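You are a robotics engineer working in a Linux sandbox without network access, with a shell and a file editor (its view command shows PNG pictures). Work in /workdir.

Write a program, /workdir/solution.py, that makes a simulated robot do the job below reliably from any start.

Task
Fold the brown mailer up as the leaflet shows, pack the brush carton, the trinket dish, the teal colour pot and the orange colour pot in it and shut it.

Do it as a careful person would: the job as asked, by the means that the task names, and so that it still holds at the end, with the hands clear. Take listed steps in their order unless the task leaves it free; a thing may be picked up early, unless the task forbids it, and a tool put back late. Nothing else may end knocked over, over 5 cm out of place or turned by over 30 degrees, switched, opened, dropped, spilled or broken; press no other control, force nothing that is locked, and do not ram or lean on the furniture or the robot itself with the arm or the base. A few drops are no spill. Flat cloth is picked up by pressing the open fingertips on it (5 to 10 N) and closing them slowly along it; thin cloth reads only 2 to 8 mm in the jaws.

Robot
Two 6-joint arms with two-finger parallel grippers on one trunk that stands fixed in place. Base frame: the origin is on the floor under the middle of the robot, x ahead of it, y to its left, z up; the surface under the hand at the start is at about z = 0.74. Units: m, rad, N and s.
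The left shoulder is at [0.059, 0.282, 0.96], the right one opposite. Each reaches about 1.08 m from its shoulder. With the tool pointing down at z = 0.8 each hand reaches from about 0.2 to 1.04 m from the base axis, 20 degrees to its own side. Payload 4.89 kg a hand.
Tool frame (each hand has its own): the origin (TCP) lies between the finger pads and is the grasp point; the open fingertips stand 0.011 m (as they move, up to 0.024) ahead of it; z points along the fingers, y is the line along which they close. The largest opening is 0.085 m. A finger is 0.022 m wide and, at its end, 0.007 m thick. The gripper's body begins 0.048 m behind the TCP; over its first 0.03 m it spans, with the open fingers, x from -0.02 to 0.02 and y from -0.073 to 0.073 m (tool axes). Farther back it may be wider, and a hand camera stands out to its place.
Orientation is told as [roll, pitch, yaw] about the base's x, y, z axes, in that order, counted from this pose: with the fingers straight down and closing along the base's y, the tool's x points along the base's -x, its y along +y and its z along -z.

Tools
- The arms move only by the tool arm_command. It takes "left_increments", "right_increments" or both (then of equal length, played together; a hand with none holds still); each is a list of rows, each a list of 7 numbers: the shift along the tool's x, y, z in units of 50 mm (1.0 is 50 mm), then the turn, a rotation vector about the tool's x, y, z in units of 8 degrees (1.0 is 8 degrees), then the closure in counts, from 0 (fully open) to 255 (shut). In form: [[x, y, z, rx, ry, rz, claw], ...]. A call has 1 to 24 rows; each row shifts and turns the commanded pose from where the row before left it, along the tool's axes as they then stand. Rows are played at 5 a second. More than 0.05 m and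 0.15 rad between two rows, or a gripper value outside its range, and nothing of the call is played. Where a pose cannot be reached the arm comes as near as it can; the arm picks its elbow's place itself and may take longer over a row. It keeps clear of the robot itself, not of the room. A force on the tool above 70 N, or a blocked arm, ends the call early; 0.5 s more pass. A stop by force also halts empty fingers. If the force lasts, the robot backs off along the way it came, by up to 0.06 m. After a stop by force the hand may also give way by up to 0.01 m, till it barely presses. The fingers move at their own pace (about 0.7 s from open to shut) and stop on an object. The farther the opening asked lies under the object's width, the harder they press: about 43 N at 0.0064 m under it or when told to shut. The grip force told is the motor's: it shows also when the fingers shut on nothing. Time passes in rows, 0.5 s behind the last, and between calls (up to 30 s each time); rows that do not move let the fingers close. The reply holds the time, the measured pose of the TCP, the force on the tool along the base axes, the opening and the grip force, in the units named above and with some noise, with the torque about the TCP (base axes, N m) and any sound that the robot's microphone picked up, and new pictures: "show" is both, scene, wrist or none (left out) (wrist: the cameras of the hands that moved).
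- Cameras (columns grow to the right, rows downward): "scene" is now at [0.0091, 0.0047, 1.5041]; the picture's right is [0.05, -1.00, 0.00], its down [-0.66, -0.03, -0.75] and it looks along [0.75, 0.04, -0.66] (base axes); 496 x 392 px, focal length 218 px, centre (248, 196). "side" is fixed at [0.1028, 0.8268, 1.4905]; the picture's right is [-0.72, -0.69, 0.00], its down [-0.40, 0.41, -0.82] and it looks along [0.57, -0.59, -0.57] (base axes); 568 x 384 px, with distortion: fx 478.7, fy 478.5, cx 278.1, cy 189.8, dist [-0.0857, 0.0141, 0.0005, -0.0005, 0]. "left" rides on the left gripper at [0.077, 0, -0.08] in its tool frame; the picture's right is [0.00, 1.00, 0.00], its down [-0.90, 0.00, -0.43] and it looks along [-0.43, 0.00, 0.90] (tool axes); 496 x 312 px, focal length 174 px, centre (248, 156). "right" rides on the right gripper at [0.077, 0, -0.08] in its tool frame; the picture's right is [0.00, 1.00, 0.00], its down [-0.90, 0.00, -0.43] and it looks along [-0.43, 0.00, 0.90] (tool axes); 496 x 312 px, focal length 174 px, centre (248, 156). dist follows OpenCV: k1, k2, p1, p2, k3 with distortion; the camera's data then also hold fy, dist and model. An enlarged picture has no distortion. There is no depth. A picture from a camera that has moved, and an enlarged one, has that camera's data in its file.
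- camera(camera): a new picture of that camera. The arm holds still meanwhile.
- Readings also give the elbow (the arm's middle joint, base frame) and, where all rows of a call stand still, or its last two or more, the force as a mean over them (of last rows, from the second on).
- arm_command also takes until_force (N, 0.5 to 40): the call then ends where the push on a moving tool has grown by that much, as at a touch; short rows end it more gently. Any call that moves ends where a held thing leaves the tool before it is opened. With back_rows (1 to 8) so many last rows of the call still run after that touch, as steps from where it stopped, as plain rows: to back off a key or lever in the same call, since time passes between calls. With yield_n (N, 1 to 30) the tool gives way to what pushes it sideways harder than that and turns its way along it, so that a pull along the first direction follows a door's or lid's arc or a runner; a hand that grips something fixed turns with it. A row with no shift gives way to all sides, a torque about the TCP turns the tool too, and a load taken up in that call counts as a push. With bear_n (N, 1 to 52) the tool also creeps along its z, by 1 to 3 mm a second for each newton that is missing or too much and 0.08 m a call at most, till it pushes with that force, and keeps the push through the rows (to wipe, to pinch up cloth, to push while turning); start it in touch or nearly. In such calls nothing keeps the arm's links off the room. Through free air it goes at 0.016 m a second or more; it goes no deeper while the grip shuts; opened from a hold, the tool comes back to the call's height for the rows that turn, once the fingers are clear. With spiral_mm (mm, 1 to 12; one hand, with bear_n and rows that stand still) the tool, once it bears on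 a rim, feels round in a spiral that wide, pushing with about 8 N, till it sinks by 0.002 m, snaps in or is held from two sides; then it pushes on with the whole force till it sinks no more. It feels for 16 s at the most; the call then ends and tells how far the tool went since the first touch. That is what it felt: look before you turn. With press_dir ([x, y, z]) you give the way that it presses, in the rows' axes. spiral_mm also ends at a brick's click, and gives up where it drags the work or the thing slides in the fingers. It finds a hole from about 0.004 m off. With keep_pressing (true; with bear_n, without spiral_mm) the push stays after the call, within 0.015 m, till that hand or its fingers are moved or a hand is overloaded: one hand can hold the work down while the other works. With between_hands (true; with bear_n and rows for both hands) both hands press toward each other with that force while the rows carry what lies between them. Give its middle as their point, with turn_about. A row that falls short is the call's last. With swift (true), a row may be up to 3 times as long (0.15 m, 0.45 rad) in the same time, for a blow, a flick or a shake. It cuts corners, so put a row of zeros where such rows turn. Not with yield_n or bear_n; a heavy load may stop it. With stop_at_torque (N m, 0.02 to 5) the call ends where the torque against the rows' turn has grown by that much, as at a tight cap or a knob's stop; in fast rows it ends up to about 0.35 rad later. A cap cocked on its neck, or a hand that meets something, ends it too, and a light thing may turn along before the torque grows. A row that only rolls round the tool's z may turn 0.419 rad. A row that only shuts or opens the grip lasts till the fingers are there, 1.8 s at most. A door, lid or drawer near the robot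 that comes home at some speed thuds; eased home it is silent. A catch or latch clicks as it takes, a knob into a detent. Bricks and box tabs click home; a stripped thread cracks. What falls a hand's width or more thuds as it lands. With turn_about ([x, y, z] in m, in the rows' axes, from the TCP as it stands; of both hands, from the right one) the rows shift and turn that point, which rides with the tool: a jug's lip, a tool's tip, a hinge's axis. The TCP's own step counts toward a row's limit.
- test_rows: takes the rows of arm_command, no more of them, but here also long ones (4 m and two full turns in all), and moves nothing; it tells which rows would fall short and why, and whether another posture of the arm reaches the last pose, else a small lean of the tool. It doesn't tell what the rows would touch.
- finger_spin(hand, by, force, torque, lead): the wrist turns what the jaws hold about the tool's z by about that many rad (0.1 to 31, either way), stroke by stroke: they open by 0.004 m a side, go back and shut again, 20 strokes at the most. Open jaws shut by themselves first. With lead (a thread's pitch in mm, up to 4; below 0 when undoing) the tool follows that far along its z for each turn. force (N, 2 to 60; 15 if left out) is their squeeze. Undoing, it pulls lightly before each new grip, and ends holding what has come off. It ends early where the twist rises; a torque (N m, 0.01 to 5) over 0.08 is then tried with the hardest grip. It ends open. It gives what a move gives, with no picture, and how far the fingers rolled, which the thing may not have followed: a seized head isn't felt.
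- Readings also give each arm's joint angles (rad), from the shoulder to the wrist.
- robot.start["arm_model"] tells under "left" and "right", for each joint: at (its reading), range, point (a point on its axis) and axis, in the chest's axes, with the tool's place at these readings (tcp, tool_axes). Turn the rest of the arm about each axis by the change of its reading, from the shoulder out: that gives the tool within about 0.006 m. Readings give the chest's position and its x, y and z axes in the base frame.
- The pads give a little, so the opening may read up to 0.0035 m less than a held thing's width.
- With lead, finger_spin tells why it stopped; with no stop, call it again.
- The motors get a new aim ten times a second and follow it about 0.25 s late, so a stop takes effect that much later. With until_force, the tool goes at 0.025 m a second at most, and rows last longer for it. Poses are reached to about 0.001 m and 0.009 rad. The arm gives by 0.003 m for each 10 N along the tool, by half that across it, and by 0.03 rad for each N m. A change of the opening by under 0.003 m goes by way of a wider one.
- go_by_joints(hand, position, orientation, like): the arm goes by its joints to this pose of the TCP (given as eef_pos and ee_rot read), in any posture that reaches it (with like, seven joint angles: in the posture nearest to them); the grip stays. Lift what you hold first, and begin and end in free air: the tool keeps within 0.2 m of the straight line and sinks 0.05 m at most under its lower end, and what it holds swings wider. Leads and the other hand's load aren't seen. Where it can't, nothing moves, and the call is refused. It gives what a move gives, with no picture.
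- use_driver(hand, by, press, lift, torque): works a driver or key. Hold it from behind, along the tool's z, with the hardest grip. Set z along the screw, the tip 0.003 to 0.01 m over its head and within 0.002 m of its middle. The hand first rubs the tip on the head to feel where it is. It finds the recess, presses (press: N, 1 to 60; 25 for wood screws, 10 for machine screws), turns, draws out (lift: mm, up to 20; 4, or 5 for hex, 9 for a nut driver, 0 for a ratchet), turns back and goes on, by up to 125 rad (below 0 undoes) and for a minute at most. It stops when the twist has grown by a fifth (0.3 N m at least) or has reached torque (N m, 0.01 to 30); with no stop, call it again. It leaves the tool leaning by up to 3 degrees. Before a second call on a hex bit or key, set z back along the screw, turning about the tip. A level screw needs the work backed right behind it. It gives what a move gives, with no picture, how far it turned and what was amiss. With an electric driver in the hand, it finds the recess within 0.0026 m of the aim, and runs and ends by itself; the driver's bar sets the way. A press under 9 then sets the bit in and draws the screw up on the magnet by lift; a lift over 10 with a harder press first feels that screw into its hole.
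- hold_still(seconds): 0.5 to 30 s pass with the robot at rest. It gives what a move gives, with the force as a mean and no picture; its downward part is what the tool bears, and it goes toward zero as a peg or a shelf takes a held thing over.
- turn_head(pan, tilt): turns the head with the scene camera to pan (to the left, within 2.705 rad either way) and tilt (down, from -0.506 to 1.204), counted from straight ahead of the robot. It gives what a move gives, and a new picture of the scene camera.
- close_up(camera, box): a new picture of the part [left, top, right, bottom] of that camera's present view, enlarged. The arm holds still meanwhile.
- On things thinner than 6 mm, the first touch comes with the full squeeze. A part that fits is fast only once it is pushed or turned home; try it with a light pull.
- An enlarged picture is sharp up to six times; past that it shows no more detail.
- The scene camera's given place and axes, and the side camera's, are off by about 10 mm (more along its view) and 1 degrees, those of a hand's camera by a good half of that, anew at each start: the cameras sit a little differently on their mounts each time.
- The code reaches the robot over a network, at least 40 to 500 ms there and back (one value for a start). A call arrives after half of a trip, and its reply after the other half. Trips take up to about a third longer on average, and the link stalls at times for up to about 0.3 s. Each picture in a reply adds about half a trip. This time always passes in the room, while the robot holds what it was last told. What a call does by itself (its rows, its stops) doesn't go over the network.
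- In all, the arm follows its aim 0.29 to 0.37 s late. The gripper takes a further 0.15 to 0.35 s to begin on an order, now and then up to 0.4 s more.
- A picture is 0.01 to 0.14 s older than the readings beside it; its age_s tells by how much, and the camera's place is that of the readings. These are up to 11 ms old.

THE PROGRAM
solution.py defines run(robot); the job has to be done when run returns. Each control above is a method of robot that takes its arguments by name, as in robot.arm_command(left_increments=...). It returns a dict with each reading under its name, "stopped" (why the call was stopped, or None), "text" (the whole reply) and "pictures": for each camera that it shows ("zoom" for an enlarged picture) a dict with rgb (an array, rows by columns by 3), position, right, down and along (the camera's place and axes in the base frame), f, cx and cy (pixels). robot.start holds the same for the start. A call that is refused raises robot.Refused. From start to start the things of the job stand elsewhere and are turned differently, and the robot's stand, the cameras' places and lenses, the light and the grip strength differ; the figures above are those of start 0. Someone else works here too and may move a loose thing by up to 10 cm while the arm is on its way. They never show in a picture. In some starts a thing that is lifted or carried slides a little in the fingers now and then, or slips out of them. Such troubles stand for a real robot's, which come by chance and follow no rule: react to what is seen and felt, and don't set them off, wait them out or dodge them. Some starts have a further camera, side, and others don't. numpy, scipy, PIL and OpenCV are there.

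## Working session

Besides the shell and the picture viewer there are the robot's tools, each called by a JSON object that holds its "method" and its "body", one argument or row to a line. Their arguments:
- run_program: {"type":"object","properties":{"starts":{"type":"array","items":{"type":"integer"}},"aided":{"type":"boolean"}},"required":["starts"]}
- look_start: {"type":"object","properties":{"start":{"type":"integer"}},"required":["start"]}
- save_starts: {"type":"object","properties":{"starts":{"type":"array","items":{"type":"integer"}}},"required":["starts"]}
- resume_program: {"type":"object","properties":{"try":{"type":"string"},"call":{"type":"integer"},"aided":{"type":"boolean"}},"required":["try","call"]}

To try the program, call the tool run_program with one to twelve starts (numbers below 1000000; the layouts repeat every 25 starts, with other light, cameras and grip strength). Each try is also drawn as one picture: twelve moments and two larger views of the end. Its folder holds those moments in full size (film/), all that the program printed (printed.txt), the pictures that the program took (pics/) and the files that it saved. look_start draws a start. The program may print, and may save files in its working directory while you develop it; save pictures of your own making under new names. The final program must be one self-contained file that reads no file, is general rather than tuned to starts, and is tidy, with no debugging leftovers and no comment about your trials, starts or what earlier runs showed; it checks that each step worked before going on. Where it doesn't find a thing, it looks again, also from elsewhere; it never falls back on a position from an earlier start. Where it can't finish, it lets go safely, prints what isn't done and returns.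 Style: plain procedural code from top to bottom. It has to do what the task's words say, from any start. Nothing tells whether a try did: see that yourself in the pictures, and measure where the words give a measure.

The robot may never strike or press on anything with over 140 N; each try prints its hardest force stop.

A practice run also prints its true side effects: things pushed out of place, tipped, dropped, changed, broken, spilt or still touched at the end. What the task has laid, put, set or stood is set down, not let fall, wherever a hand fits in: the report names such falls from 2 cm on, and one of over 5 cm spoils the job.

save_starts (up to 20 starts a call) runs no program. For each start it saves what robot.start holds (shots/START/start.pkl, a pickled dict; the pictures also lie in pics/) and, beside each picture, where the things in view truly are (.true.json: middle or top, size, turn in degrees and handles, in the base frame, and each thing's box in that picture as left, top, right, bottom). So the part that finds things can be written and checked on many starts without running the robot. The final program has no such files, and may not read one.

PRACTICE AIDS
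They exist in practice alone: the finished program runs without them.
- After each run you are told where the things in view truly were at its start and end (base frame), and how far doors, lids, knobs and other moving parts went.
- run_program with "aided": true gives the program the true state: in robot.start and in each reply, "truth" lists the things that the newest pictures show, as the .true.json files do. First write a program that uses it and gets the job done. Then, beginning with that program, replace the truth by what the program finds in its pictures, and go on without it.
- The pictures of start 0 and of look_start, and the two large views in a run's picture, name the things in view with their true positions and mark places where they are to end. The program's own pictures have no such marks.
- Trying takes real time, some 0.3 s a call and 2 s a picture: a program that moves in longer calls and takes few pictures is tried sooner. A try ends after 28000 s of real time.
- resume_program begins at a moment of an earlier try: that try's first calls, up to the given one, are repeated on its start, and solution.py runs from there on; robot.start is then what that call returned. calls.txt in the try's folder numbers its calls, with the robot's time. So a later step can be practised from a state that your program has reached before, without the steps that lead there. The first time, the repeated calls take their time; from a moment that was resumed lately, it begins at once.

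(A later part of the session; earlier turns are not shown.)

```bash
cd /workdir && cat dev/p2.py
```

```text
# ---------------------------------------------------------------- pictures

def as_view(picture, camera):
    """A picture with its camera's data, its colours scaled so that the bare table top is white."""
    view = {"camera": camera, "rgb": picture["rgb"].astype(np.float32) + 1, "position": np.array(picture["position"]) * 1000,
            "axes": np.stack([picture["right"], picture["down"], picture["along"]], axis=1),
            "f": picture["f"], "centre": np.array([picture["cx"], picture["cy"]])}
    view["rgb"] /= table_colour(view)
    return view


def table_colour(view):
    pixels = project(view, plane((660, -400), (1060, 400), 8, 0))
    bare = colours_at({"rgb": view["rgb"] * (1 - cover(view, panel_outlines(state["box"], state["folds"])))[..., None]}, pixels)
    bare = bare[bare[..., 2] > 0.5 * np.percentile(view["rgb"][..., 2], 99)]
    if len(bare) < 20:
        bare = view["rgb"].reshape(-1, 3)
    return np.median(bare[bare[:, 2] >= np.percentile(bare[:, 2], 60)], axis=0)


def look(camera):
    """A new picture. A hand's camera is placed by the arm's readings, which are finer than the picture's own data."""
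    view = as_view(state["robot"].camera(camera=camera)["pictures"][camera], camera)
    if camera in HANDS:
        position, axes, _ = measured(camera)
        offset, tilt = state["seats"].setdefault(camera, (axes.T @ (view["position"] - position), axes.T @ view["axes"]))
        view.update(position=position + axes @ offset, axes=axes @ tilt)
    return view


def look_closely(low, high):
    """An enlarged picture from the head of the space between two corners."""
    corners = np.array([[x, y, z] for x in (low[0], high[0]) for y in (low[1], high[1]) for z in (low[2], high[2])])
    whole = state["head view"]
    pixels = np.clip(project(whole, corners), 0, whole["rgb"].shape[1::-1])
    box = [int(n) for n in (*pixels.min(axis=0), *pixels.max(axis=0))]
    return as_view(state["robot"].close_up(camera="scene", box=box)["pictures"]["zoom"], "scene")


def camera_pose(view):
    """Where the camera is, with the error of its mount taken out."""
    mount = state["mounts"][view["camera"]]
    return view["position"] + view["axes"] @ mount[:3], view["axes"] @ Rotation.from_rotvec(np.radians(mount[3:])).as_matrix()


def project(view, points):
    position, axes = camera_pose(view)
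    local = (points - position) @ axes
    return view["centre"] + view["f"] * local[..., :2] / np.maximum(local[..., 2:], 1)


def cast(view, points, height):
    """Where points appear, seen from a camera, on the level plane at a height."""
    position = camera_pose(view)[0]
    return (position + (points - position) * (TABLE_Z + height - position[2]) / (points[..., 2:] - position[2]))[..., :2]


def colours_at(view, pixels):
    """Black outside the picture."""
    return cv2.remap(view["rgb"], (pixels - 0.5).astype(np.float32), None, cv2.INTER_LINEAR)


def plane(low, high, pitch, height):
    xs, ys = np.arange(low[0], high[0], pitch), np.arange(low[1], high[1], pitch)
    return np.stack(np.meshgrid(xs, ys, [TABLE_Z + height], indexing="ij"), axis=-1)[:, :, 0]


def from_above(views, points):
    """The colours at a grid of points, each from the picture that has it nearest to its middle."""
    image, best = np.zeros(points.shape, np.float32), np.zeros(points.shape[:2])
    for view in views:
        pixels = project(view, points)
        margin = np.minimum(pixels, view["rgb"].shape[1::-1] - pixels).min(axis=-1) - 1
        better = margin > best
        image[better], best[better] = colours_at(view, pixels)[better], margin[better]
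    return image


def tones(rgb):
    """Brightness, warmth (red over blue) and greenness (green over the other two)."""
    red, green, blue = np.moveaxis(np.log(rgb + 0.02), -1, 0)
    return rgb.mean(axis=-1), red - blue, green - (red + blue) / 2


def is_card(rgb):
    bright, warm, green = tones(rgb)
    return (bright > 0.15) & (warm > 0.25) & (warm < 1.8) & (abs(green - np.interp(warm, [0.5, 1.8], [0.06, 0.49])) < 0.12)


def is_table(rgb):
    bright, warm, green = tones(rgb)
    return (bright > 0.35) & (abs(warm) < 0.2) & (abs(green) < 0.07)


# ---------------------------------------------------------------- the mailer's shape

def rectangle(u0, u1, v0, v1):
    return [(u0, v0), (u1, v0), (u1, v1), (u0, v1)]


def arc(centre, radius, first, last):
    return [tuple(centre + radius * unit(angle)) for angle in np.linspace(first, last, 6)]


def cut_pattern():
    """Each panel of the flat blank: the panel it hangs on, a point and the axis of that crease, its outline."""
    panels = {
        "base": (None, (0, 0), X, rectangle(-90.8, 90.8, -56, 56)),
        "front wall": ("base", (0, -56), -X, rectangle(-88.3, 88.3, -109.8, -56)),
        "back wall": ("base", (0, 56), X, rectangle(-88.3, 88.3, 56, 110.4)),
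        "lid": ("back wall", (0, 110.4), X, rectangle(-82.2, 82.2, 110.4, 219.8)),
        "tuck flap": ("lid", (0, 219.8), X, [(-78, 219.8), (78, 219.8)] + arc((60, 249), 18, 0, 90) + arc((-60, 249), 18, 90, 180))}
    ear = np.array([(88.3, 57.3), (136, 57.3), (140.8, 62), (140.8, 92.5), (116, 106.3), (88.3, 108.3)])
    wing = [(82.2, 112), (91, 114), (98.5, 118), (106.5, 125), (118.4, 140), (128.5, 158), (128.5, 198.5), (82.2, 214.5)]
    inner = [(149.4, 53.8), (201.8, 50.2), (201.8, 40), (203.5, 40), (203.5, 20), (201.8, 20)]
    for hand in HANDS:
        for name, parent, crease, outline in (
                ("front ear", "front wall", 88.3, ear * (1, -1)),
                ("back ear", "back wall", 88.3, ear),
                ("wing", "lid", 82.2, wing),
                ("outer wall", "base", 90.8, rectangle(90.8, 144.9, -56.8, 56.8)),
                ("wall top", hand + " outer wall", 144.9, rectangle(144.9, 149.4, -55, 55)),
                ("inner wall", hand + " wall top", 149.4, inner + [(u, -v) for u, v in inner[::-1]])):
            panels[f"{hand} {name}"] = parent, (SIDE[hand] * crease, 0), -SIDE[hand] * Y, np.array(outline) * (SIDE[hand], 1)
    return panels


def edge_marks(outline):
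    """Points along an outline, each with the direction of its edge and the way out of the panel."""
    marks = []
    for start, end in zip(outline, np.roll(outline, -1, axis=0)):
        length = np.linalg.norm(end - start)
        along = (end - start) / length
        out = np.array([along[1], -along[0]])
        out *= np.sign(out @ (start - outline.mean(axis=0)))
        count = int(length / 5)
        marks += [(start + along * length * (k + 1) / (count + 1), along, out) for k in range(count)]
    return np.array(marks).reshape(-1, 3, 2)


PANELS = cut_pattern()
MARKS = {name: edge_marks(np.array(panel[3], float)) for name, panel in PANELS.items()}


def panel_frames(box, folds):
    """For each panel the origin and the two axes that carry the flat pattern's (u, v) to the card's middle layer."""
    frames = {None: (np.zeros(3), np.eye(3))}
    for name, (parent, point, axis, _) in PANELS.items():
        origin, axes = frames[parent]
        hinge, fold = np.append(point, 0), turn(axis, folds.get(name, 0))
        frames[name] = origin + axes @ (hinge - fold @ hinge), axes @ fold
    place = np.stack([level(box[2] + 90), level(box[2]), Z])
    middle = np.array([box[0], box[1], TABLE_Z + 1])
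    return {name: (middle + frames[name][0] @ place, frames[name][1].T[:2] @ place) for name in PANELS}


def panel_outlines(box, folds):
    return [origin + np.array(PANELS[name][3]) @ axes for name, (origin, axes) in panel_frames(box, folds).items()]


def mark_places(box, folds):
    frames = panel_frames(box, folds)
    marks = np.concatenate([MARKS[name] @ axes + np.outer([1, 0, 0], origin) for name, (origin, axes) in frames.items()])
    return marks[:, 0], marks[:, 1], marks[:, 2]


def cover(view, outlines):
    """The pixels of a picture that some panels fill."""
    covered = np.zeros(view["rgb"].shape[:2], np.uint8)
    for outline in outlines:
        cv2.fillPoly(covered, [np.int32(np.clip(project(view, outline) - 0.5, -1e4, 1e4) * 16)], 1, shift=4)
    return covered


def match_edges(view, reach):
    """Finds, up to 'reach' mm from where the model has them, the edges of the card against the table.

    Gives the marks that were found, where they lie in the picture, the edges' normals there and how many were not hidden.
    """
    points, along, out = mark_places(state["box"], state["folds"])
    sight = points - camera_pose(view)[0]
    across = np.cross(along, sight)
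    across /= np.linalg.norm(across, axis=1, keepdims=True)
    across *= np.sign((across * out).sum(axis=1, keepdims=True))
    half_thickness = abs((across * np.cross(along, out)).sum(axis=1))
    pixels = project(view, points)
    normals = (project(view, points + along) - pixels)[:, ::-1] * (1, -1)
    normals /= np.linalg.norm(normals, axis=1, keepdims=True) + 1e-9
    scale = ((project(view, points + across) - pixels) * normals).sum(axis=1)
    normals *= np.sign(scale)[:, None]
    scale = abs(scale)

    size = np.array(view["rgb"].shape[1::-1])
    covered = cover(view, panel_outlines(state["box"], state["folds"]))
    sought = ((pixels > 6) & (pixels < size - 6)).all(axis=1) & (cast(view, points, 0)[:, 0] > state["edge"])
    for offset in (2.5, 4.5, 7):
        probes = np.clip(pixels + offset * normals, 0, size - 1).astype(int)
        sought &= covered[probes[:, 1], probes[:, 0]] == 0
    marks = np.flatnonzero(sought)
    if len(marks) == 0:
        return marks, pixels[marks], normals[marks], 0

    pixels, normals, scale, half_thickness = pixels[marks], normals[marks], scale[marks], half_thickness[marks]
    span = np.ceil(min(reach * scale.max(), 60)) + 5
    offsets = np.arange(-span, span + 0.1, 0.5)
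    lines = (pixels + (half_thickness * scale)[:, None] * normals)[:, None] + offsets[:, None] * normals[:, None]
    rgb = sum(colours_at(view, lines + aside * normals[:, None, ::-1] * (1, -1)) for aside in (-1, 0, 1)) / 3
    paleness = rgb[..., 2] - 0.35 * (rgb[..., 0] + rgb[..., 1])
    rise = ndimage.gaussian_filter1d(paleness, 2, axis=1, order=1)
    likely = np.roll(is_card(rgb), 7, axis=1) & np.roll(is_table(rgb), -7, axis=1) & (rise > 0.008)
    likely &= (rise >= np.roll(rise, 1, axis=1)) & (rise >= np.roll(rise, -1, axis=1))
    likely &= abs(offsets) <= np.minimum(reach * scale + 1, span - 4)[:, None]
    peak = np.where(likely, rise / (1 + (offsets / span) ** 2 * 4), 0).argmax(axis=1)
    found = np.flatnonzero(likely.any(axis=1))
    before, top, after = (rise[found, peak[found] + k] for k in (-1, 0, 1))
    shift = offsets[peak[found]] + 0.25 * (before - after) / (before - 2 * top + after - 1e-9)
    beside = rgb[:, len(offsets) // 2 + np.array([-7, 7])]
    in_sight = (is_card(beside) | is_table(beside)).all(axis=1) | likely.any(axis=1)
    return marks[found], pixels[found] + shift[:, None] * normals[found], normals[found], in_sight.sum()


def fit_mailer(views, loose=(), reaches=(12, 6, 3, 2), calibrate=()):
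    """Fits the mailer's place, the angles of its loose panels and the named cameras' mounts to the pictures.

    Gives the share of the expected edge that was found where the fitted model has it.
    """
    def adopt(numbers):
        state["box"] = numbers[:3]
        state["folds"].update(zip(loose, numbers[3:]))
        state["mounts"].update(zip(calibrate, numbers[3 + len(loose):].reshape(-1, 6)))

    def edge_errors():
        points = mark_places(state["box"], state["folds"])[0]
        return np.concatenate([((project(view, points[marks]) - pixels) * normals).sum(axis=1)
                               for view, (marks, pixels, normals, _) in zip(views, matches)])

    def misfit(numbers):
        adopt(numbers)
        return np.concatenate([edge_errors() * weights, (numbers - expected) / spread])

    known = [*state["box"], *(state["folds"].get(name, 0) for name in loose)]
    numbers = np.concatenate([known, *(state["mounts"][camera] for camera in calibrate)])
    expected = np.concatenate([known, np.zeros(6 * len(calibrate))])
    spread = np.array([20, 20, 8] + [10] * len(loose) + [5, 5, 7, 0.6, 0.6, 0.6] * len(calibrate))
    for reach in reaches:
        matches = [match_edges(view, reach) for view in views]
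        for _ in range(3):
            weights = 1 / np.sqrt(1 + (edge_errors() / (reach / 4)) ** 2)
            errors = misfit(numbers)
            slopes = np.stack([misfit(numbers + nudge) - errors for nudge in np.diag(spread) * 1e-3], axis=1) * 1e3
            numbers = numbers - spread * np.linalg.lstsq(slopes, errors, rcond=None)[0]
            adopt(numbers)
    return (abs(edge_errors()) < 1.5).sum() / max(60, sum(match[3] for match in matches))


def swing_panels(views, names):
    """Sets each named panel to the angle at which the model covers most card and least table, the nearest where that is unclear."""
    top = [np.array([(x, y, TABLE_Z) for x, y in rectangle(state["edge"] + 3, 1060, -450, 450)])]
    evidence = [is_card(view["rgb"]) * cover(view, top).astype(np.float32) - is_table(view["rgb"]) for view in views]
    for name in names:
        angles = np.arange(-30, 150, 6)
        scores = -3.0 * abs(angles - state["folds"][name])
        for k, angle in enumerate(angles):
            outlines = panel_outlines(state["box"], {**state["folds"], name: angle})
            scores[k] += sum((cover(view, outlines) * card).sum() for view, card in zip(views, evidence))
        state["folds"][name] = angles[scores.argmax()]


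def spot_mailer(views, headings):
    """Takes the mailer's rough place from the patch of card colour on the table. Gives how well that fits (0 to 1)."""
    points = plane((100, -850), (1550, 850), 5, 1)
    card = np.float32(is_card(from_above(views, points)) - 0.5) * (points[..., 0] > state["edge"])
    best, last = -np.inf, state["box"][:2]
    for heading in headings:
        shape = np.zeros((161, 161), np.float32)
        for outline in panel_outlines((*last, heading), state["folds"]):
            cv2.fillPoly(shape, [np.int32(((cast(views[0], outline, 1) - last)[:, ::-1] / 5 + 80) * 16)], 1, shift=4)
        _, score, _, (column, row) = cv2.minMaxLoc(cv2.matchTemplate(card, shape, cv2.TM_CCORR) / shape.sum())
        if score > best:
            best, state["box"] = score, np.append(points[row + 80, column + 80, :2], heading)
    return best + 0.5


# ---------------------------------------------------------------- the things on the table

RED, BLUE = 0, 2
ITEMS = {
    "teal pot": {"size": (37, 37, 21), "hsv": ((168, 0.3, 0.15), (205, 1, 9)), "rim": (16.2, 21, RED)},
    "orange pot": {"size": (37, 37, 21), "hsv": ((12, 0.56, 0.3), (33, 1, 9)), "rim": (16.2, 21, BLUE)},
    "brush carton": {"size": (95, 28, 18), "hsv": ((65, 0.16, 0.07), (168, 1, 9))},
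    "trinket dish": {"size": (58, 58, 20), "hsv": ((0, 0.11, 0.5), (40, 0.36, 9)), "rim": (26.3, 18, RED)}}


def footprint(name, place):
    """Points round an item's outline on the table. A place is (x, y, bearing of the item's length)."""
    length, width, _ = ITEMS[name]["size"]
    if length == width:
        outline = np.array([unit(angle) for angle in range(0, 360, 20)])
    else:
        outline = np.array([(along, across) for along in np.linspace(-1, 1, 9) for across in (-1, 1)])
    return place[:2] + outline * (length / 2, width / 2) @ np.array([unit(place[2]), unit(place[2] + 90)])


def silhouette(name, place, view, height):
    """The outline that an item has in a picture, cast on the level plane at a height."""
    outline = footprint(name, place)
    corners = np.concatenate([np.c_[outline, np.full(len(outline), TABLE_Z + z)] for z in (0, ITEMS[name]["size"][2])])
    return cv2.convexHull(np.float32(cast(view, corners, height)))


def patch_measures(hull):
    """The middle, the long direction and the two sides of a convex outline."""
    moments = cv2.moments(hull)
    _, sides, angle = cv2.minAreaRect(hull)
    return np.array([moments["m10"] / moments["m00"], moments["m01"] / moments["m00"], angle + 90 * (sides[1] > sides[0])]), np.sort(sides)


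def colour_patches(name, views, low, high, tolerance):
    """The places of the patches that have an item's colour and about its size, the best first."""
    item = ITEMS[name]
    height = item["size"][2] / 2
    points = plane(low, high, 1, height)
    mask = cv2.inRange(cv2.cvtColor(from_above(views, points), cv2.COLOR_RGB2HSV), *np.array(item["hsv"], float))
    mask = cv2.morphologyEx(mask, cv2.MORPH_CLOSE, np.ones((5, 5), np.uint8))
    mask = cv2.morphologyEx(mask, cv2.MORPH_OPEN, np.ones((3, 3), np.uint8))
    found = []
    for contour in cv2.findContours(mask, cv2.RETR_EXTERNAL, cv2.CHAIN_APPROX_SIMPLE)[0]:
        hull = cv2.convexHull(np.float32(contour[..., ::-1] + points[0, 0, :2]))
        if cv2.contourArea(hull) > 200:
            place, sides = patch_measures(hull)
            seen_at, expected = patch_measures(silhouette(name, place, views[0], height))
            place[:2] -= seen_at[:2] - place[:2]
            found.append((abs(sides + 1 - expected).max(), place))
    return [place for misfit, place in sorted(found, key=lambda patch: patch[0]) if misfit < tolerance]


def bright_ring(rim, views, low, high, pitch, contrast):
    """The middle of the clearest thin bright ring with a rim's radius and height, and how much of it shows (0 to 1)."""
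    radius, height, channel = rim
    points = plane(np.subtract(low, radius + 5), np.add(high, radius + 5), pitch, height)
    image = cv2.GaussianBlur(np.log(from_above(views, points)[..., channel] + 0.1), None, 0.7 / pitch)
    votes = np.zeros_like(image)
    for angle in range(0, 360, 12):
        inner, ring, outer = (cv2.warpAffine(image, np.c_[np.eye(2), -unit(angle)[::-1] * (radius + step) / pitch], image.shape[::-1])
                              for step in (-3.5, 0, 3.5))
        votes += np.tanh((2 * ring - inner - outer - abs(inner - outer) / 3) / contrast) / 30
    border = int((radius + 5) / pitch)
    _, score, _, (column, row) = cv2.minMaxLoc(votes[border:-border, border:-border])
    return points[row + border, column + border, :2], score


def spot_item(name, views, low, high):
    """An item's place between two corners, or None. A round one that has slipped may lie any way up and show no bright rim."""
    item = ITEMS[name]
    if "rim" not in item:
        return next(iter(colour_patches(name, views, low, high, 12)), None)
    areas = [(low, high)]
    vivid = name != "trinket dish"
    if vivid:
        areas = [(place[:2] - 16, place[:2] + 16) for place in colour_patches(name, views, low, high, 28)]
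    middle, score = max((bright_ring(item["rim"], views, *area, 1, 0.12) for area in areas), key=lambda ring: ring[1], default=(0, 0))
    if score > (0.5 if vivid else 0.68):
        return np.append(bright_ring(item["rim"], views, middle - 3, middle + 3, 0.25, 0.6)[0], 0)
    if name in state["slipped"]:
        places = [place for place in colour_patches(name, views, low, high, 20) if vivid or not is_in_box(place)]
        return next((place * (1, 1, 0) for place in places if distance(place, state["slipped"][name]) < 220), None)
    return None


def stray_patches(view, places):
    """The middles of the patches in the open box that are neither card nor one of the items with known places."""
    def filled(outline):
        return cv2.fillPoly(np.zeros(points.shape[:2], np.uint8), [np.int32((outline - points[0, 0, :2])[:, ::-1])], 1)

    points = plane(state["box"][:2] - 140, state["box"][:2] + 140, 1, 20)
    rgb = from_above([view], points)
    stray = filled(cast(view, np.array([box_point(u, v, 54) for u, v in rectangle(-82, 82, -54, 54)]), 20))
    stray &= ~is_card(rgb) & ((tones(rgb)[0] > 0.3) | (tones(rgb)[1] < 0.25))
    for name, place in places.items():
        stray &= 1 - cv2.dilate(filled(silhouette(name, place, view, 20)[:, 0]), np.ones((5, 5), np.uint8))
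    stray = cv2.morphologyEx(cv2.morphologyEx(stray, cv2.MORPH_CLOSE, np.ones((3, 3), np.uint8)), cv2.MORPH_OPEN, np.ones((11, 11), np.uint8))
    contours = cv2.findContours(stray, cv2.RETR_EXTERNAL, cv2.CHAIN_APPROX_SIMPLE)[0]
    return [patch_measures(cv2.convexHull(np.float32(contour[..., ::-1] + points[0, 0, :2])))[0]
            for contour in contours if cv2.contourArea(contour) > 350]


def table_edge(views):
    """The x of the table's near edge."""
    points = plane((450, -350), (800, 350), 2, 0)
    bright = np.percentile(from_above(views, points)[..., 2], 75, axis=1)
    return points[np.argmax(bright > 0.8 * bright.max()), 0, 0]


def clutter(views):
    """Points on the table that are taken by other things than the mailer and its items."""
    points = plane((state["edge"] + 10, -600), (1140, 600), 3, 0)
    taken = np.ones(points.shape[:2], bool)
    for view in views:
        rgb = from_above([view], points)
        bright = np.log(rgb.mean(axis=-1) + 0.02)
        taken &= ~is_table(rgb) | (ndimage.maximum_filter(bright, 3) - ndimage.minimum_filter(bright, 3) > 0.17)
    known = np.zeros(taken.shape, np.uint8)
    outlines = [cast(views[0], outline, 0) for outline in panel_outlines(state["box"], state["folds"])]
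    for outline in outlines + [silhouette(name, place, views[0], 0)[:, 0] for name, place in state["items"].items()]:
        cv2.fillPoly(known, [np.int32((outline - points[0, 0, :2])[:, ::-1] / 3 + 0.5)], 1)
    taken &= ~ndimage.binary_dilation(known, iterations=4)
    return points[ndimage.binary_opening(taken, np.ones((3, 3)))][:, :2]
```

```bash
cd /workdir && cat dev/p3.py
```

```text
# ---------------------------------------------------------------- keeping track

def table_views():
    return [look_closely((540, y - 200, TABLE_Z), (1120, y + 200, TABLE_Z)) for y in (330, 0, -330)]


def mailer_views():
    corners = np.concatenate(panel_outlines(state["box"], state["folds"]))
    return [look_closely(corners.min(axis=0) - (25, 25, 0), corners.max(axis=0) + 25)] + [look(hand) for hand in HANDS]


def observe(expected=None):
    """Brings the model of the mailer up to date, measuring the panels whose expected angles are given. Gives how far it has moved."""
    loose, last = list(expected or {}), state["box"]
    folds = {**state["folds"], **(expected or {})}
    fits = []
    for search in (False, True):
        state["box"], state["folds"] = last, dict(folds)
        if search:
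            spot_mailer(table_views(), last[2] + np.arange(-60, 61, 4))
        views = mailer_views()
        if loose:
            fit_mailer(views, loose, (12, 6))
            swing_panels(views, loose)
        fits.append((fit_mailer(views, loose), state["box"], state["folds"]))
        if fits[0][0] > 0.6:
            break
    share, *found = max(fits, key=lambda fit: fit[0])
    state["box"], state["folds"] = found if share > 0.4 else (last, folds)
    expect(share > 0.4, "the mailer cannot be made out")
    return np.linalg.norm((*(state["box"] - last)[:2], 2 * wrap(state["box"][2] - last[2])))


def search_table():
    """Pictures of the table: from the head and then, for as long as more are asked for, from the hands."""
    step_aside()
    yield table_views()
    for hand, y in (("left", 0), ("left", 330), ("right", -330), ("right", 0)):
        move(hand, viewpoint(np.array([830, y, TABLE_Z]), 420, 180, 25, 180))
        wait()
        view = look(hand)
        move(hand, aside(hand))
        yield [view]


def calibrate():
    """Finds the blank and, from its outline as seen from many sides, how the three cameras sit on their mounts."""
    step_aside()
    state["mounts"] = {camera: np.zeros(6) for camera in state["mounts"]}
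    views = table_views()
    state["edge"] = table_edge(views)
    expect(spot_mailer(views, range(-180, 180, 5)) > 0.75
           or any(spot_mailer(others, range(-180, 180, 5)) > 0.75 for others in search_table()), "no flat mailer is in sight")
    fit_mailer(views, reaches=(20, 12, 6))
    for hand in HANDS:
        side = SIDE[hand]
        for length, camera, lean, toward in ((380, 180, 15, 180), (240, 180 + side * 55, 35, side * 110),
                                               (330, side * 90, 20, side * 130), (300, side * 35, 35, side * 160)):
            move(hand, viewpoint(box_point(0, 60), length, camera, lean, toward))
            wait()
            views.append(look(hand))
        move(hand, aside(hand))
    share = fit_mailer(views, reaches=(30, 20, 12, 6, 3, 2), calibrate=("scene",) + HANDS)
    expect(share > 0.5 and observe() < 5, "the pictures of the blank do not agree")
    state["edge"] = table_edge(views[:3])


def survey(names):
    """Brings the items' places up to date. Gives the names of those that are not in sight."""
    missing = list(names)
    for views in search_table():
        places = {name: spot_item(name, views, (state["edge"], -560), (1090, 560)) for name in missing}
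        state["items"].update({name: place for name, place in places.items() if place is not None})
        missing = [name for name, place in places.items() if place is None]
        if not missing:
            break
    return missing


# ---------------------------------------------------------------- picking and placing

def standing(height):
    """Where the mailer rises above a height."""
    points = mark_places(state["box"], state["folds"])[0]
    return points[points[:, 2] > TABLE_Z + height, :2]


def obstacles(name):
    others = [footprint(other, place) for other, place in state["items"].items() if other != name]
    return cKDTree(np.concatenate([state["clutter"], standing(15), *others]))


def finger_room(name, place, camera, others):
    """How far the open fingers stay from other things when they stand on either side of an item."""
    across = ITEMS[name]["size"][1] / 2 + 14
    corners = [place[:2] + along * unit(camera) + side * across * unit(camera + 90) for along in (-11, 0, 11) for side in (-1, 1)]
    return others.query(corners)[0].min() - 4


def body_room(pose, flaps):
    """How far the gripper's body and its camera stay from the standing flaps."""
    parts = pose[0] + np.array([(0, -35, -60), (0, 35, -60), (0, 0, -130), (70, 0, -90)]) @ pose[1].T
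    return np.linalg.norm(flaps[:, None] - parts[:, :2], axis=-1).min(initial=100) - 35


def lane(hand, pose):
    """A pose shifted outward, if need be, to where the hand passes the box and its wings."""
    return pose[0] + Y * SIDE[hand] * max(0, 255 - SIDE[hand] * (pose[0][1] - state["home"][1])), pose[1], pose[2]


def grip_pose(name, point, axes, up=Z):
    """The pose that holds an item which has the middle of its underside at a point."""
    return tip_pose(point + up * PACKING[name]["grip"], axes, ITEMS[name]["size"][1])


def choose_grip(name, place, for_packing):
    """The best pose to pick an item up in, or None. For packing the hand must lean as it will need to in the box."""
    hand, pitch = PACKING[name]["hand"], PACKING[name]["pitch"]
    point, others, flaps = np.append(place[:2], TABLE_Z), obstacles(name), standing(62)
    length, width, _ = ITEMS[name]["size"]
    options = []
    for camera in np.arange(60, 301, 15) if length == width else (place[2] + np.array([0, 180])) % 360:
        axes = hand_axes(camera, pitch, camera) if for_packing else within_reach(hand, point + Z * 125, camera)
        pose = grip_pose(name, point, axes)
        room = min(finger_room(name, place, camera, others) + (0 if for_packing else 15), body_room(pose, flaps))
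        if 35 < camera < 325 and room > 3 and spare_reach(hand, raised(pose, 110)) > 6:
            options.append((min(room, 15 if for_packing else 30) - 60 * abs(axes[2, 1]) - abs(camera - 180) / 30, pose))
    return max(options, key=lambda option: option[0], default=(0, None))[1]


def look_down(name, over):
    """An item's place as seen from just above it, or from elsewhere if glare hides it."""
    hand, last = PACKING[name]["hand"], state["items"][name]
    for shift in ((0, 0, 0), (0, 0, 60), (-70, 0, 60), (0, SIDE[hand] * 70, 60)):
        move(hand, (over[0] + shift, *over[1:]))
        place = spot_item(name, [look(hand)], last[:2] - 110, last[:2] + 110)
        if place is not None:
            if any(shift[:2]):
                move(hand, raised(over, 60))
            return place
    raise Trouble(f"the {name} is not where it was")


def pick(name, for_packing):
    """Picks an item up; close beside something low, it takes a higher grip. Gives the pose in which it was gripped."""
    hand, width = PACKING[name]["hand"], ITEMS[name]["size"][1]
    narrowest = min(ITEMS[name]["size"]) if name in state["slipped"] else width
    for glance in range(6):
        last = state["items"][name]
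        grip = choose_grip(name, last, for_packing)
        expect(grip is not None, f"the {name} cannot be gripped where it is")
        high = opened(raised(grip, 110), width + 20)
        if glance == 0:
            move(hand, lane(hand, high), high)
        place = state["items"][name] = look_down(name, raised(high, -60))
        twist = wrap(place[2] - last[2], 180)
        if distance(place, last) > 5 or abs(twist) > 6:
            continue

        tight = finger_room(name, place, bearing(grip[1][:, 0]), obstacles(name)) < 0
        grip = grip_pose(name, np.append(place[:2], TABLE_Z + 4 * tight), turn(Z, twist) @ grip[1])
        grip = opened(grip, width + (9 if tight else 20))
        move(hand, raised(grip, 22), grip, step=12)
        if force(hand)[2] < 6:
            set_jaws(hand, narrowest - 8)
            if narrowest - 4.5 < jaws(hand) < width + 4.5:
                state["carried"] = name, aim(hand)
                return aim(hand)
            set_jaws(hand, grip[2])
        move(hand, raised(grip, 50))
    raise Trouble(f"the fingers keep missing the {name}")


def carry(hand, *poses):
    """Takes what the hand holds low over the table, round the box, to the first pose and on through the others."""
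    poses = [opened(pose, aim(hand)[2]) for pose in poses]
    lifted = raised(aim(hand), 35)
    move(hand, lifted, lane(hand, lifted), *poses, step=25)


def put_down(name, pose):
    hand = PACKING[name]["hand"]
    pose = opened(pose, aim(hand)[2])
    move(hand, raised(pose, 12), step=20)
    move(hand, pose, step=4)
    expect(jaws(hand) > pose[2] + 2, f"the {name} has slipped out")
    state["carried"] = None
    set_jaws(hand, jaws(hand) + 9)
    move(hand, raised(aim(hand), 25), step=15)


# ---------------------------------------------------------------- making room

def take_stock():
    """Finds the things on the table and the box's home: at the near edge, its lid away from the robot, clear of the clutter."""
    missing = survey(ITEMS)
    expect(not missing, "not in sight: " + ", ".join(missing))
    observe()
    state["clutter"] = clutter(table_views())
    x = state["edge"] + 62
    beside = state["clutter"][state["clutter"][:, 0] < x + 290, 1]
    y = max(range(-40, 41, 10), key=lambda y: abs(beside - y).min(initial=380) - abs(y) / 2)
    state["home"] = np.array([x, y, 0.0])


def course():
    """The places that the blank passes on its way home: straight to where there is room to turn, then round."""
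    x, y, _ = state["home"]
    heading = wrap(state["box"][2])
    turning = [(x + np.interp(abs(angle), [0, 45, 76, 92], [50, 60, 60, 78]), np.interp(abs(angle), [20, 70], [y, 0]), angle)
               for angle in np.linspace(heading, 0, 2 + int(abs(heading) / 3))]
    middles = np.concatenate([np.linspace((*box_point(0, 50)[:2], heading), turning[0], 8), turning[1:]])
    return [np.append(middle[:2] - 50 * unit(middle[2]), middle[2]) for middle in middles]


def needed_ground():
    """Points that the blank sweeps over on its way home, or that the hands need for folding it there."""
    x, y, _ = state["home"]
    swept = [mark_places(box, state["folds"])[0][:, :2] for box in course()]
    worked = [plane((x - 70, y - side), (x + depth, y + side + 1), 10, 0)[..., :2].reshape(-1, 2) for side, depth in ((250, 31), (200, 171))]
    return cKDTree(np.concatenate(swept + worked))


def free_places(name):
    """The places from which an item can be packed later, the roomy ones first and of those the nearest."""
    here, others, ground = state["items"][name], obstacles(name), needed_ground()
    xs = np.arange(state["edge"] + ITEMS[name]["size"][0] / 2 + 20, 980, 10)
    places = [np.array([x, SIDE[PACKING[name]["hand"]] * y, 0]) for x in xs for y in range(180, 480, 10)]
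    for margin in (32, 24):
        for place in sorted(places, key=lambda place: distance(place, here)):
            outline = footprint(name, place)
            if (ground.query(outline)[0].min() > margin and others.query(outline)[0].min() > margin
                    and finger_room(name, place, 180, others) > 8 and choose_grip(name, place + (12, 0, 0), True) is not None):
                yield place


def park(name):
    """Moves an item to a free place; a long one is laid straight."""
    hand, (length, width, _) = PACKING[name]["hand"], ITEMS[name]["size"]
    grip = pick(name, False)
    spin = turn(Z, -lean_and_yaw(grip[1])[2] if length > width else 0)
    offset = spin @ (grip[0] - np.append(state["items"][name][:2], 0))
    downs = ((np.append(place[:2], 1) + offset, spin @ grip[1], grip[2]) for place in free_places(name))
    down = next((pose for pose in downs if spare_reach(hand, raised(pose, 115)) > 10), None)
    expect(down is not None, f"there is no free place for the {name}")
    carry(hand, lane(hand, raised(down, 35)), raised(down, 35))
    put_down(name, down)
    move(hand, raised(aim(hand), 90))


def clear_away(name):
    """Parks an item. A long one, which can be gripped only one way, is first rid of a close neighbour."""
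    outline = cKDTree(footprint(name, state["items"][name]))
    close = [other for other, place in state["items"].items()
             if other != name and outline.query(footprint(other, place))[0].min() < 20 and choose_grip(other, place, False) is not None]
    park(min([name] + close, key=lambda item: ITEMS[item]["size"][0] - ITEMS[item]["size"][1]))


def make_room():
    """Parks the items that are in the way or cannot be packed from where they lie."""
    for _ in range(8):
        survey(state["items"])
        observe()
        ground = needed_ground()
        awkward = [name for name, place in state["items"].items()
                   if ground.query(footprint(name, place))[0].min() < 16 or choose_grip(name, place, True) is None]
        if not awkward:
            return
        clear_away(awkward[0])
    raise Trouble("the table cannot be cleared")


def in_notch(hand, box, crossed, height):
    """A fingertip in the notch between a back ear and a wing. It is never aimed below the table top beyond its edge."""
    point = box[:2] + 120 * unit(box[2]) + 122 * unit(box[2] + SIDE[hand] * (-90 if crossed else 90))
    point = np.append(point, TABLE_Z + max(height, np.interp(point[0] - state["edge"], [-5, 10], [1, -3])))
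    axes = within_reach(hand, point, box[2] + (0 if crossed else 180))
    return tip_pose(point + Z * tip_extent(axes, Z), axes)


def is_home(depth=10, side=20, angle=6):
    error = state["box"] - state["home"]
    return abs(error[0]) < depth and abs(error[1]) < side and abs(wrap(error[2])) < angle


def bring_home():
    """Steers the flat blank over the table with a fingertip in each of its notches; half way round, the hands change over."""
    def steer(boxes, height, step=40, outward=0):
        move_both({hand: [in_notch(hand, box + Y * SIDE[hand] * outward, crossed, height) for box in boxes] for hand in HANDS}, step)

    hops = (80, 130), (45, 30), (30, 0)
    for _ in range(7):
        if is_home():
            return
        crossed = abs(wrap(state["box"][2])) > 86
        for height, outward in hops:
            steer([state["box"]], height, outward=outward)
        boxes = [state["box"]]
        if observe() < 5:
            boxes = [box for box in course() if abs(box[2]) > 76 or not crossed]
            steer(boxes[:1], 10, step=10)
            steer(boxes[:1], -3, step=3)
            steer(boxes, -3, step=10)
            state["box"] = boxes[-1]
        for height, outward in hops[::-1]:
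            steer(boxes[-1:], height, outward=outward)
        observe()
    raise Trouble("the blank does not follow the fingers")
```

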